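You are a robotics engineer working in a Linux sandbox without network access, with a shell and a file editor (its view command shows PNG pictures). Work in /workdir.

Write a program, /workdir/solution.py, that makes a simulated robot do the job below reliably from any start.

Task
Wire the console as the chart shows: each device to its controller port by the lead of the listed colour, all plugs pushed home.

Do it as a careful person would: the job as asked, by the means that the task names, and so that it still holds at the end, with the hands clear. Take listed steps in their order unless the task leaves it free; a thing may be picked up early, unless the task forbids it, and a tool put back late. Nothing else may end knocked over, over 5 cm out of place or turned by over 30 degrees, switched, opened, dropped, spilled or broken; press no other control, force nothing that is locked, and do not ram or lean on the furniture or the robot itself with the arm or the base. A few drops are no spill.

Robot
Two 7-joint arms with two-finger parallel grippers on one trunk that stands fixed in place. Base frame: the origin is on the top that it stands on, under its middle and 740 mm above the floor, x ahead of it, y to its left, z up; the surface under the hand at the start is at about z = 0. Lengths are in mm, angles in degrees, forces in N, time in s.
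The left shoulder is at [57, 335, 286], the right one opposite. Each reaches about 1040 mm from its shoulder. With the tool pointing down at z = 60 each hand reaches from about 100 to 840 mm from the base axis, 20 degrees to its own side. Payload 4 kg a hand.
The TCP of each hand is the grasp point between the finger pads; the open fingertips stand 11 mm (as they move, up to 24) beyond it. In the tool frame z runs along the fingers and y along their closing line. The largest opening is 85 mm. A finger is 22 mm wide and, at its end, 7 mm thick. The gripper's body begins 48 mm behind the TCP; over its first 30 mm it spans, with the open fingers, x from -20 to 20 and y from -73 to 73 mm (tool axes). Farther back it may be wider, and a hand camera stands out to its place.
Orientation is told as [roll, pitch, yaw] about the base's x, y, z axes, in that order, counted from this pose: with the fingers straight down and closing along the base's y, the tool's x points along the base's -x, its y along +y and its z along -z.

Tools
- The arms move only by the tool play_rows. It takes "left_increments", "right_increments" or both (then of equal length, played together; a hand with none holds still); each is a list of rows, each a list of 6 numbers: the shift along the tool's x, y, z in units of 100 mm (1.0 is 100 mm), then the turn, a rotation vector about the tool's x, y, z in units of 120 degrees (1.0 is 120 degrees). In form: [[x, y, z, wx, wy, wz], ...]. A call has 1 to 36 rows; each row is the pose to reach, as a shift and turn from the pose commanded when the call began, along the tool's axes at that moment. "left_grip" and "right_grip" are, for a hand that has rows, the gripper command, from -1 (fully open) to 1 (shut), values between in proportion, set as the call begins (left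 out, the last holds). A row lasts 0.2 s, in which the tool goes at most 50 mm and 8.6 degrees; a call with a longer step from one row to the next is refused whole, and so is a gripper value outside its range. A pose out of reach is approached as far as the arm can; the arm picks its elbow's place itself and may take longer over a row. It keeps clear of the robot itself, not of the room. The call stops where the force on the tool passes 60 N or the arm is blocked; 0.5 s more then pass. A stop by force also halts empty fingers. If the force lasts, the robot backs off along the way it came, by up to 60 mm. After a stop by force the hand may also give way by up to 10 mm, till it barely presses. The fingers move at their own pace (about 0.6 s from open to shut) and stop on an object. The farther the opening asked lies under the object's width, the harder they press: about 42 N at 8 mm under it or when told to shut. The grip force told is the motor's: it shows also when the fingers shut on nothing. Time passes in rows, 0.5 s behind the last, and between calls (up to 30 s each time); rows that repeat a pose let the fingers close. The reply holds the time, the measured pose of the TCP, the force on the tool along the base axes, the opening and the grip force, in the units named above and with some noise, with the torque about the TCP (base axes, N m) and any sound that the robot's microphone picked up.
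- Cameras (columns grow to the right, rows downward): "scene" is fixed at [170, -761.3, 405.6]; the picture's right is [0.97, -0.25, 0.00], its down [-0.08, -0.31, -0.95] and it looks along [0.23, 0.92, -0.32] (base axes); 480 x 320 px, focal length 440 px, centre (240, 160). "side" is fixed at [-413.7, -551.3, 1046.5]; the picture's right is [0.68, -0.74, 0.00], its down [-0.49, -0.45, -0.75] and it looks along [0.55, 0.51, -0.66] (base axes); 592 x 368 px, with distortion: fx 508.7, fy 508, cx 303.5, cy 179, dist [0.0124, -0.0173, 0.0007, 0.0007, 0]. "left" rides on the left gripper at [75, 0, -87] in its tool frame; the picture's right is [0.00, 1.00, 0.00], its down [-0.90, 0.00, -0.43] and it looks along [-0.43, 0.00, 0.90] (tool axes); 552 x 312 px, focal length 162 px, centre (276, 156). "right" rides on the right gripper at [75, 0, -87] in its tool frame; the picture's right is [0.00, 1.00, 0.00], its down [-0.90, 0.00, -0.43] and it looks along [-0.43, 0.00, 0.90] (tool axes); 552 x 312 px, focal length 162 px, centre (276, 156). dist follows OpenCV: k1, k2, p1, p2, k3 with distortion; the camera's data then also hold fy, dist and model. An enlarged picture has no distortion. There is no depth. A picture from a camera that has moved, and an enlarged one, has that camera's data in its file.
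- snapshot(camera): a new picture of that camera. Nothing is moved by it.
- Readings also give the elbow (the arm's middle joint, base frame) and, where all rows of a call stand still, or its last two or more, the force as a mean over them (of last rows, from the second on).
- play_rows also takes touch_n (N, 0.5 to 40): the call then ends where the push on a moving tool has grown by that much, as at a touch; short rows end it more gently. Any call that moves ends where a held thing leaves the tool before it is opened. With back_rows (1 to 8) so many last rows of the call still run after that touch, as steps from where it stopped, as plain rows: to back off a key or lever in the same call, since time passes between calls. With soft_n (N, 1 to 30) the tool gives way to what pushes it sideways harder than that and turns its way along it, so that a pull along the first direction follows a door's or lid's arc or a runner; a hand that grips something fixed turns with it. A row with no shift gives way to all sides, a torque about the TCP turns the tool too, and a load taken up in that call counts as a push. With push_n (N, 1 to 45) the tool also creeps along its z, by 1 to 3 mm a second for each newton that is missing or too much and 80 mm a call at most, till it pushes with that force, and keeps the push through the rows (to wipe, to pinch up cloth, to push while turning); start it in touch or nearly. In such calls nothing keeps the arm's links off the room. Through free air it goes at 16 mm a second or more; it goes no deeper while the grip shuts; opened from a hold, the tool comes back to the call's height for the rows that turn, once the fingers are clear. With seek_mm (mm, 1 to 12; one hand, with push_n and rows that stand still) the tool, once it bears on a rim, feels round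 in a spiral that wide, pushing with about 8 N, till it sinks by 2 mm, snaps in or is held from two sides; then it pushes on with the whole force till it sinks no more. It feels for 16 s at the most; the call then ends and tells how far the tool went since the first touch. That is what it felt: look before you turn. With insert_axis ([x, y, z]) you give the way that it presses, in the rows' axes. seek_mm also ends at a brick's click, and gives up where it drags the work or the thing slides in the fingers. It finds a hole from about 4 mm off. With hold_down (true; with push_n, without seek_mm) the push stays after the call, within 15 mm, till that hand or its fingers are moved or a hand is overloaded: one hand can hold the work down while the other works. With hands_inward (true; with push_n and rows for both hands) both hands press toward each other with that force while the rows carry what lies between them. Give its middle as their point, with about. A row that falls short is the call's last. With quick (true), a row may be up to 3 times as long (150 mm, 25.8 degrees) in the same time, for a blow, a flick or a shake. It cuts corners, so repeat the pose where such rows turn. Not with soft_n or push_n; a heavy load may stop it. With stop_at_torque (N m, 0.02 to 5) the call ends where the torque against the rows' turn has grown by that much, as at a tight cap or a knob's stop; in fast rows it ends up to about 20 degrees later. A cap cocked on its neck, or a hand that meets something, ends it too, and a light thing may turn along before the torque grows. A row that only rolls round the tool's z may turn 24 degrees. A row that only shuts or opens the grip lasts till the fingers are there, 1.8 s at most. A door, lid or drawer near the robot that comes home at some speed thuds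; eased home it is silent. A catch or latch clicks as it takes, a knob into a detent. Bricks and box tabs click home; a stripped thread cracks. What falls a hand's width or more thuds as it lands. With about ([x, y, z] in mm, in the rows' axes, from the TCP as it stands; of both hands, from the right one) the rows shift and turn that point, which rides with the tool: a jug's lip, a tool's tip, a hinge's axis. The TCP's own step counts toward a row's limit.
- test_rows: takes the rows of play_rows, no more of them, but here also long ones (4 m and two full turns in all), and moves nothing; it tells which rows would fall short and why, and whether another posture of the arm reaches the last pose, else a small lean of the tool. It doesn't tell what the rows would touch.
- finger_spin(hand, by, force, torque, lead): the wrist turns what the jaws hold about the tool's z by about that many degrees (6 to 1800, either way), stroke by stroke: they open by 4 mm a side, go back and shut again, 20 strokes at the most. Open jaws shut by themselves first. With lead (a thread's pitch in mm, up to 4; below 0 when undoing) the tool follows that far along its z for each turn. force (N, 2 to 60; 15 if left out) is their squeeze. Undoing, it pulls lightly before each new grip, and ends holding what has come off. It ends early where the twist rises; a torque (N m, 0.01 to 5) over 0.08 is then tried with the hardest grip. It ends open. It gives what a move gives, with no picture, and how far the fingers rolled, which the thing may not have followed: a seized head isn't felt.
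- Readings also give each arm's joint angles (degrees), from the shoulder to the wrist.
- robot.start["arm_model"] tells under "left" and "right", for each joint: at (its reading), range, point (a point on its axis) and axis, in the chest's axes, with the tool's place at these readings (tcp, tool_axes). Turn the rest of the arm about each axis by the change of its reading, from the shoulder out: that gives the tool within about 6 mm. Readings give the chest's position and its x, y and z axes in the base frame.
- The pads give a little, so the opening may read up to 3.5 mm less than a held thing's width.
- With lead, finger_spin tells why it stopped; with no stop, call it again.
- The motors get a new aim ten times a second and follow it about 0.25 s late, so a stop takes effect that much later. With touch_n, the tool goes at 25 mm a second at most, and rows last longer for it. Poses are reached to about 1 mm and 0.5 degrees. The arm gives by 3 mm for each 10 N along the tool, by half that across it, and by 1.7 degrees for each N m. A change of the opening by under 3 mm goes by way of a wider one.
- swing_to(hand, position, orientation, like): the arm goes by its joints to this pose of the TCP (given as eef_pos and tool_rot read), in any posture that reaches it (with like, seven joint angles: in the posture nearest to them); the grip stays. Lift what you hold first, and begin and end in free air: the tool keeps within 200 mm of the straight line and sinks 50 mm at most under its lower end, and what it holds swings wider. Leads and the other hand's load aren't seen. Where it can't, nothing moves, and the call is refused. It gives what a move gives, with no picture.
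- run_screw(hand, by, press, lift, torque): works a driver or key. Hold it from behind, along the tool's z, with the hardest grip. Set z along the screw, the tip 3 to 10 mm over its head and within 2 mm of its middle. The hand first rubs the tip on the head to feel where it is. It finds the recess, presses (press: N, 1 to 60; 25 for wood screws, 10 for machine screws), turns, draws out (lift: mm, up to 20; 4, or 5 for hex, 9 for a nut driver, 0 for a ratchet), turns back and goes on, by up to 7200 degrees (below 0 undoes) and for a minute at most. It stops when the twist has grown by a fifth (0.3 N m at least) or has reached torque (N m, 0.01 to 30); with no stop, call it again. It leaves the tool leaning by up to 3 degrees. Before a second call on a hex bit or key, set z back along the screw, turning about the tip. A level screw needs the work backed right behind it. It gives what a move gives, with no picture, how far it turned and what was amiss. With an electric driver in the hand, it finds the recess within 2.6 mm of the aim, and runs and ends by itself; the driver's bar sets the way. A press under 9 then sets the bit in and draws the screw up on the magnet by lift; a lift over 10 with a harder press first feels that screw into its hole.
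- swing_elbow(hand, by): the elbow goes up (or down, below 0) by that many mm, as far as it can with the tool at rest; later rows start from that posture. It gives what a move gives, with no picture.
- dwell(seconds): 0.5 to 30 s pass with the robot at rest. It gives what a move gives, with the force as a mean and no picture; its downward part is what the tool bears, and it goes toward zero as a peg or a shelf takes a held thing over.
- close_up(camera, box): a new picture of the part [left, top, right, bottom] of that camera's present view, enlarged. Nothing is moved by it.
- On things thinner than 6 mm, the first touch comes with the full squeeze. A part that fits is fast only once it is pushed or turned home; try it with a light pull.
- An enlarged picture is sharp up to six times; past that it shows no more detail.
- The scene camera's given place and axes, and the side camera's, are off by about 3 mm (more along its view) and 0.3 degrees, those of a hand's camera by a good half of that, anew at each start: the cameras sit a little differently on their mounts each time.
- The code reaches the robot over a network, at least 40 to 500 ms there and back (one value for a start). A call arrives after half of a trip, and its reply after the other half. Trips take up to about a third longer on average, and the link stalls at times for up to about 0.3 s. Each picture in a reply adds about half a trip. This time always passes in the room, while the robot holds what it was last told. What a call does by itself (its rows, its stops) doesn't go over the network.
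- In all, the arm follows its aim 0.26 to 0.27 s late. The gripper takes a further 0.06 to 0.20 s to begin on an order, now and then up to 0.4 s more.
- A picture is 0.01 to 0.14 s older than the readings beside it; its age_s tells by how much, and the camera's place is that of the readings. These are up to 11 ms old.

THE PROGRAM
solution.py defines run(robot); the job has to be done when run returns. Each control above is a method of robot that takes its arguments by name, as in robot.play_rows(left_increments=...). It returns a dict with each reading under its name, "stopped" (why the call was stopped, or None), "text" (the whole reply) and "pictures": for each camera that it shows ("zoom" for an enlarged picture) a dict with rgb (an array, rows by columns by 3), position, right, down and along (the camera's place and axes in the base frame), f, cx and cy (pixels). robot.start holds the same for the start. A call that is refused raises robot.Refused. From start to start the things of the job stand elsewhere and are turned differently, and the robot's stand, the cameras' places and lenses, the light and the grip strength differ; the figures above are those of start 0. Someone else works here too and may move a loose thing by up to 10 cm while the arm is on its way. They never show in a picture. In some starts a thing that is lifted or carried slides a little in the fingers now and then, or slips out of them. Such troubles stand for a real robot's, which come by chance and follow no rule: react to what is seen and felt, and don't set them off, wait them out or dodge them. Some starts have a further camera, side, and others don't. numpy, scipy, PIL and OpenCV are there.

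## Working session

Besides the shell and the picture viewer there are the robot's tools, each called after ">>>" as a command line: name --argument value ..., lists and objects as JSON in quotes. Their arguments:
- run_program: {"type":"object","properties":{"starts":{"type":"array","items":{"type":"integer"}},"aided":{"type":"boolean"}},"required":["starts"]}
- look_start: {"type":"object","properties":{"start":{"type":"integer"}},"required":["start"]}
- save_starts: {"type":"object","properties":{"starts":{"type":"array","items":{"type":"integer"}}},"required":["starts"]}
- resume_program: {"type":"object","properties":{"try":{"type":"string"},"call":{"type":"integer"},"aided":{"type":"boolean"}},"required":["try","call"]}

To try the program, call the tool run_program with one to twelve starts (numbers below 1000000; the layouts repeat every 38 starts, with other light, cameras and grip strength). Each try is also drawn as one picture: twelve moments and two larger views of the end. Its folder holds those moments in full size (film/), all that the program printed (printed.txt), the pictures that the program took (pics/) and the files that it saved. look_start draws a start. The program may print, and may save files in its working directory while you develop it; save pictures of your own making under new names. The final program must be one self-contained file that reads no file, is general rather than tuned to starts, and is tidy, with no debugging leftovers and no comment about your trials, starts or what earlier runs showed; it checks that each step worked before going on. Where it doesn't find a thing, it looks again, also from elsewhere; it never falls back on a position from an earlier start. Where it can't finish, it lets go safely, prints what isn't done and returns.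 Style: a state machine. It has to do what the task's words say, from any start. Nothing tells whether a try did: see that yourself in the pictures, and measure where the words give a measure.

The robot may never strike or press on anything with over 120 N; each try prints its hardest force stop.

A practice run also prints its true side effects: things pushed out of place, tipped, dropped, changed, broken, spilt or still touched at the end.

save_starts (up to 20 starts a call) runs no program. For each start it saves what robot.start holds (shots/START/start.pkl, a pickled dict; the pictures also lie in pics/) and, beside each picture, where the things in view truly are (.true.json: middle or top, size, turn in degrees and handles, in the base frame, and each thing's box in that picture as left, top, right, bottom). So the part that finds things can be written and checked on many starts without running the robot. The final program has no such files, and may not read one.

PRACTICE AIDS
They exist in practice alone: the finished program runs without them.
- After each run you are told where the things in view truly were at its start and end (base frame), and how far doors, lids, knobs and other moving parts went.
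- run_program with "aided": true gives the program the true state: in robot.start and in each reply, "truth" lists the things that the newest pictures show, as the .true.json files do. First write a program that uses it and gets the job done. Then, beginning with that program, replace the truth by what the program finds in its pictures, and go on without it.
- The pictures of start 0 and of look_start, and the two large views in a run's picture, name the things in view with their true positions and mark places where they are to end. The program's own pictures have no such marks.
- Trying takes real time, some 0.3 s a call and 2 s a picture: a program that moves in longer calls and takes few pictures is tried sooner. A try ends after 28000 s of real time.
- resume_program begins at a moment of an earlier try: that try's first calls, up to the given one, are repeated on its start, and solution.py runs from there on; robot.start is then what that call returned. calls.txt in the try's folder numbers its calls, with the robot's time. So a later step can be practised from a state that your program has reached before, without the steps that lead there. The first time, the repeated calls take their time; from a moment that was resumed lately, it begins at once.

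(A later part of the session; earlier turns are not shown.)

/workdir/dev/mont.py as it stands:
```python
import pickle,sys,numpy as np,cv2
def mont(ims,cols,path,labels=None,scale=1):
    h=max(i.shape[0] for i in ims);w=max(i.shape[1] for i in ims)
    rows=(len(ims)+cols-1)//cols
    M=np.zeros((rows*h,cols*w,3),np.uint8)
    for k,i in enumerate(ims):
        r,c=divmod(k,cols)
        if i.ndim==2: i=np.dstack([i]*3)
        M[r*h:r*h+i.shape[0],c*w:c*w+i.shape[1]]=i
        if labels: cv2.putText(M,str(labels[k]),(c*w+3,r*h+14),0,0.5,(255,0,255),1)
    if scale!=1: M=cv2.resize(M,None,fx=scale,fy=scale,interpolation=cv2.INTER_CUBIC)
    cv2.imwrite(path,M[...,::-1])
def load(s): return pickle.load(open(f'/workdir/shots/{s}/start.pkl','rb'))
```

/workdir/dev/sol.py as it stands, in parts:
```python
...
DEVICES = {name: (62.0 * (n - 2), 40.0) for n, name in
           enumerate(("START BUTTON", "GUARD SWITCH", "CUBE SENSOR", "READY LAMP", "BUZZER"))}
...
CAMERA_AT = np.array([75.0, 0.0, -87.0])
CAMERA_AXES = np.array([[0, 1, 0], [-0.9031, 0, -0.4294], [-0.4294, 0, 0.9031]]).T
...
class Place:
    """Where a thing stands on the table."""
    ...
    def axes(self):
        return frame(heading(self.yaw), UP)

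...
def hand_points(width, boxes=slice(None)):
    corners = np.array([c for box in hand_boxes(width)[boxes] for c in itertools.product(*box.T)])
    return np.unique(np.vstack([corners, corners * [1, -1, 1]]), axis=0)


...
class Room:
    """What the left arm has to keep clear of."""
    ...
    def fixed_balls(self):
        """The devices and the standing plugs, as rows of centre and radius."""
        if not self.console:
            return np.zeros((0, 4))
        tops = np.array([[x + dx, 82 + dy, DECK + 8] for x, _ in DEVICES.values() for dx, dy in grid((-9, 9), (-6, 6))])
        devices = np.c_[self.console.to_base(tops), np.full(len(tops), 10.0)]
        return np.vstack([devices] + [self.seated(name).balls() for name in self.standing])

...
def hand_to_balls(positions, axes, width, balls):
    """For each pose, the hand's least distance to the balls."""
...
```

View /workdir/runs/025_start35/film.png

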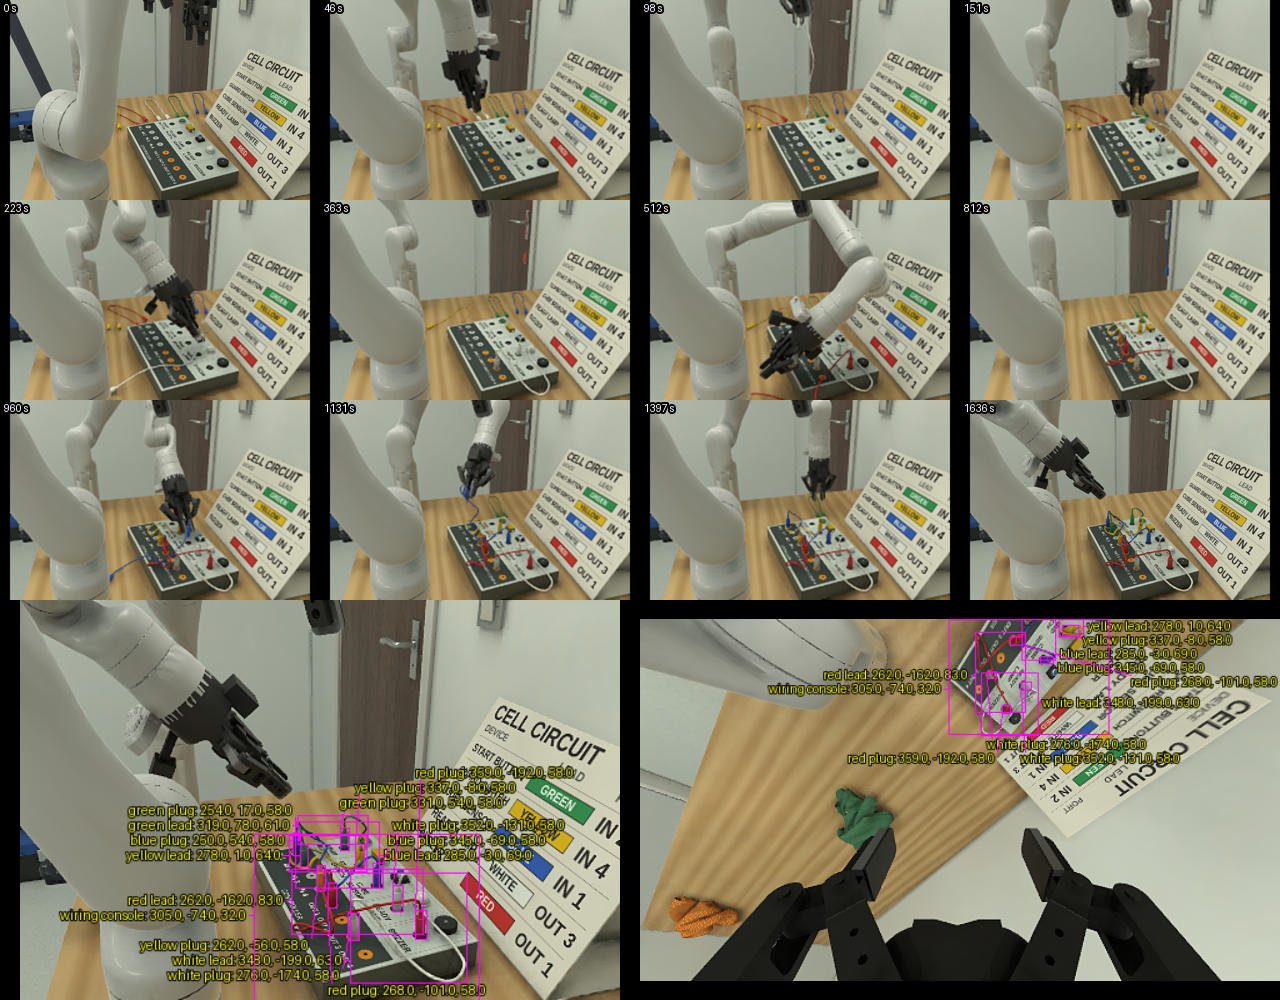

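```bash
cd /workdir/dev; python3 - <<'E'
import cv2,glob,numpy as np
from mont import mont
I=[];N=[]
for s in range(28,38):
    f=sorted(glob.glob(f'/workdir/runs/025_start{s}/film/*.png'))[-1]
    I.append(cv2.resize(cv2.imread(f)[...,::-1],(480,312))); N.append(f'{s} end')
    f=sorted(glob.glob(f'/workdir/runs/025_start{s}/pics/*.png'))[-2]
    I.append(cv2.resize(cv2.imread(f)[...,::-1],(480,312))); N.append(f'{s} check')
mont(I,4,'/workdir/view/a.png',N)
E
md5sum ../solution.py final_v10.py ../runs/025_start28/solution.py; grep -nE "open\(|pickle|truth|__import__|imwrite|\.save" ../solution.py; grep -il "thud" ../runs/025_*/calls.txt ../runs/025_*/printed.txt; tail -3 ../runs/025_start35/calls.txt
```

```text
45abd10a5a9ced38b74054cefbedbf87  ../solution.py
45abd10a5a9ced38b74054cefbedbf87  final_v10.py
45abd10a5a9ced38b74054cefbedbf87  ../runs/025_start28/solution.py
658 1626.4 s close_up
659 1636.3 s swing_to
660 1636.4 s close_up
```

View /workdir/view/a.png

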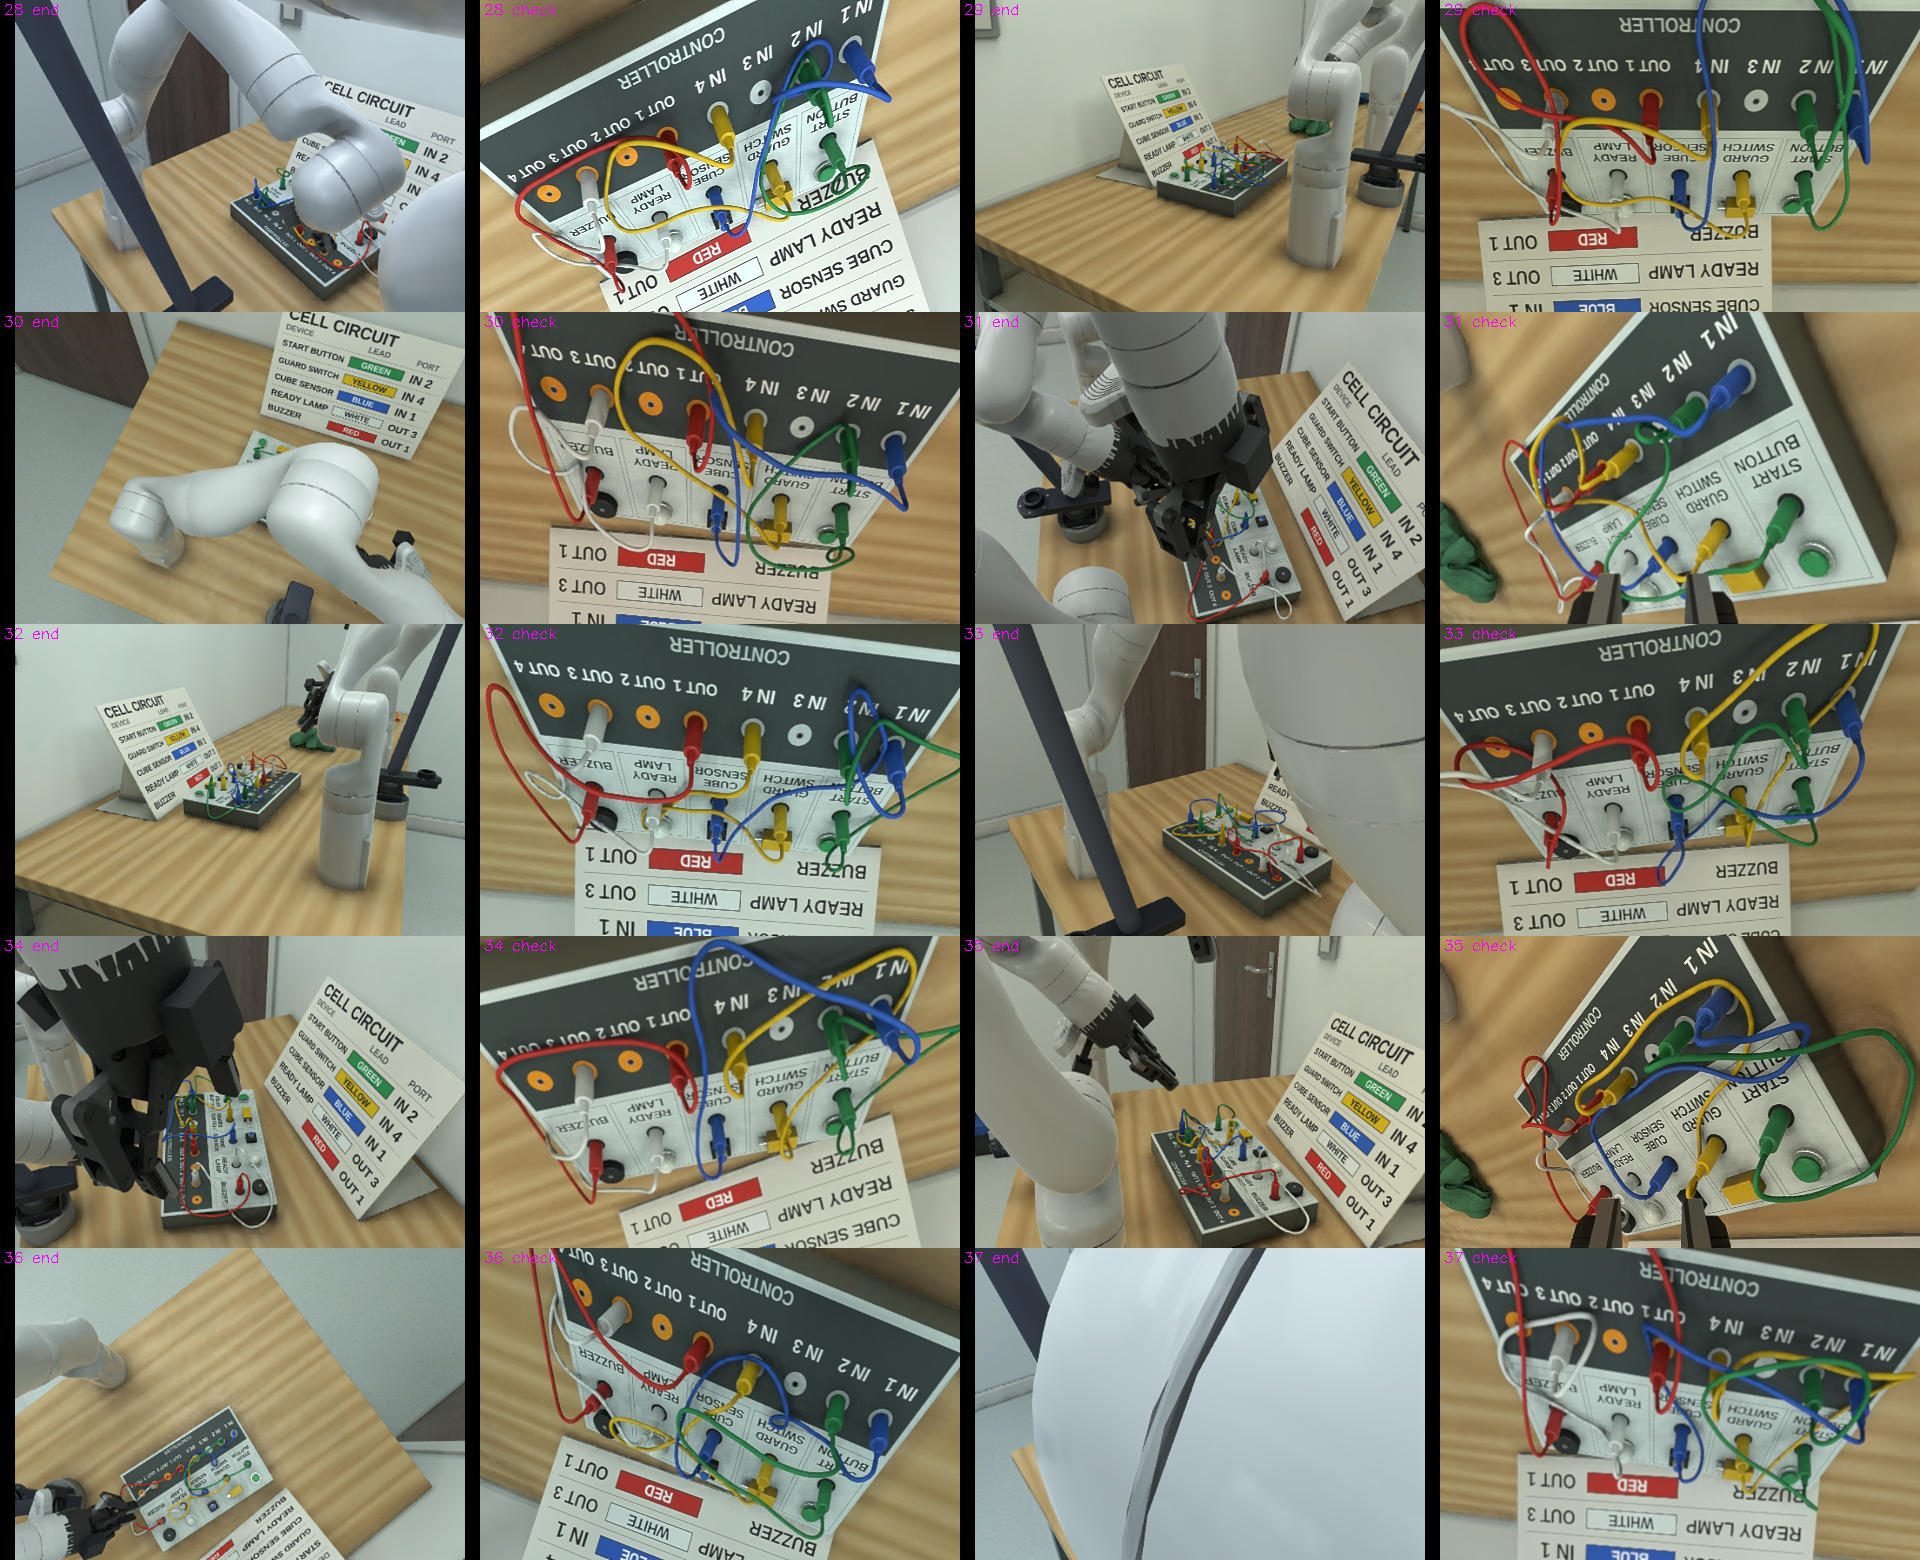

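```bash
cd /workdir/dev; python3 - <<'E'
from sol import *
import glob,json
C={28:(364,51,-96),29:(348,130,-90),30:(289,71,-94),31:(303,-105,-88),32:(363,63,-93),33:(339,158,-86),34:(335,35,-103),35:(305,-74,-83),36:(329,100,-140),37:(297,77,-95)}
for s,c in C.items():
    j=json.load(open(sorted(glob.glob(f'/workdir/runs/025_start{s}/pics/*.json'))[-1]))
    j=j.get('camera',j) if isinstance(j.get('camera'),dict) else j
    cam=np.column_stack([j[k] for k in('right','down','along')]); axes=cam@CAMERA_AXES.T; tcp=np.array(j['position'])-axes@CAMERA_AT
    r=Room(); r.console=Place(*c); r.standing={n:0 for n in list(DEVICES)+['IN 1','IN 2','IN 4','OUT 1','OUT 3']}
    print(s,'tcp z %.0f  lowest %.0f  to plugs %.0f'%(tcp[2],(tcp+hand_points(22)@axes.T)[:,2].min(),hand_to_balls(tcp[None],axes[None],22,r.fixed_balls())[0]))
E
```

```text
28 tcp z 200  lowest 168  to plugs 118
29 tcp z 193  lowest 161  to plugs 115
30 tcp z 200  lowest 169  to plugs 117
31 tcp z 244  lowest 217  to plugs 153
32 tcp z 201  lowest 170  to plugs 118
33 tcp z 244  lowest 213  to plugs 139
34 tcp z 196  lowest 164  to plugs 116
35 tcp z 243  lowest 215  to plugs 150
36 tcp z 241  lowest 210  to plugs 135
37 tcp z 200  lowest 169  to plugs 118
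```

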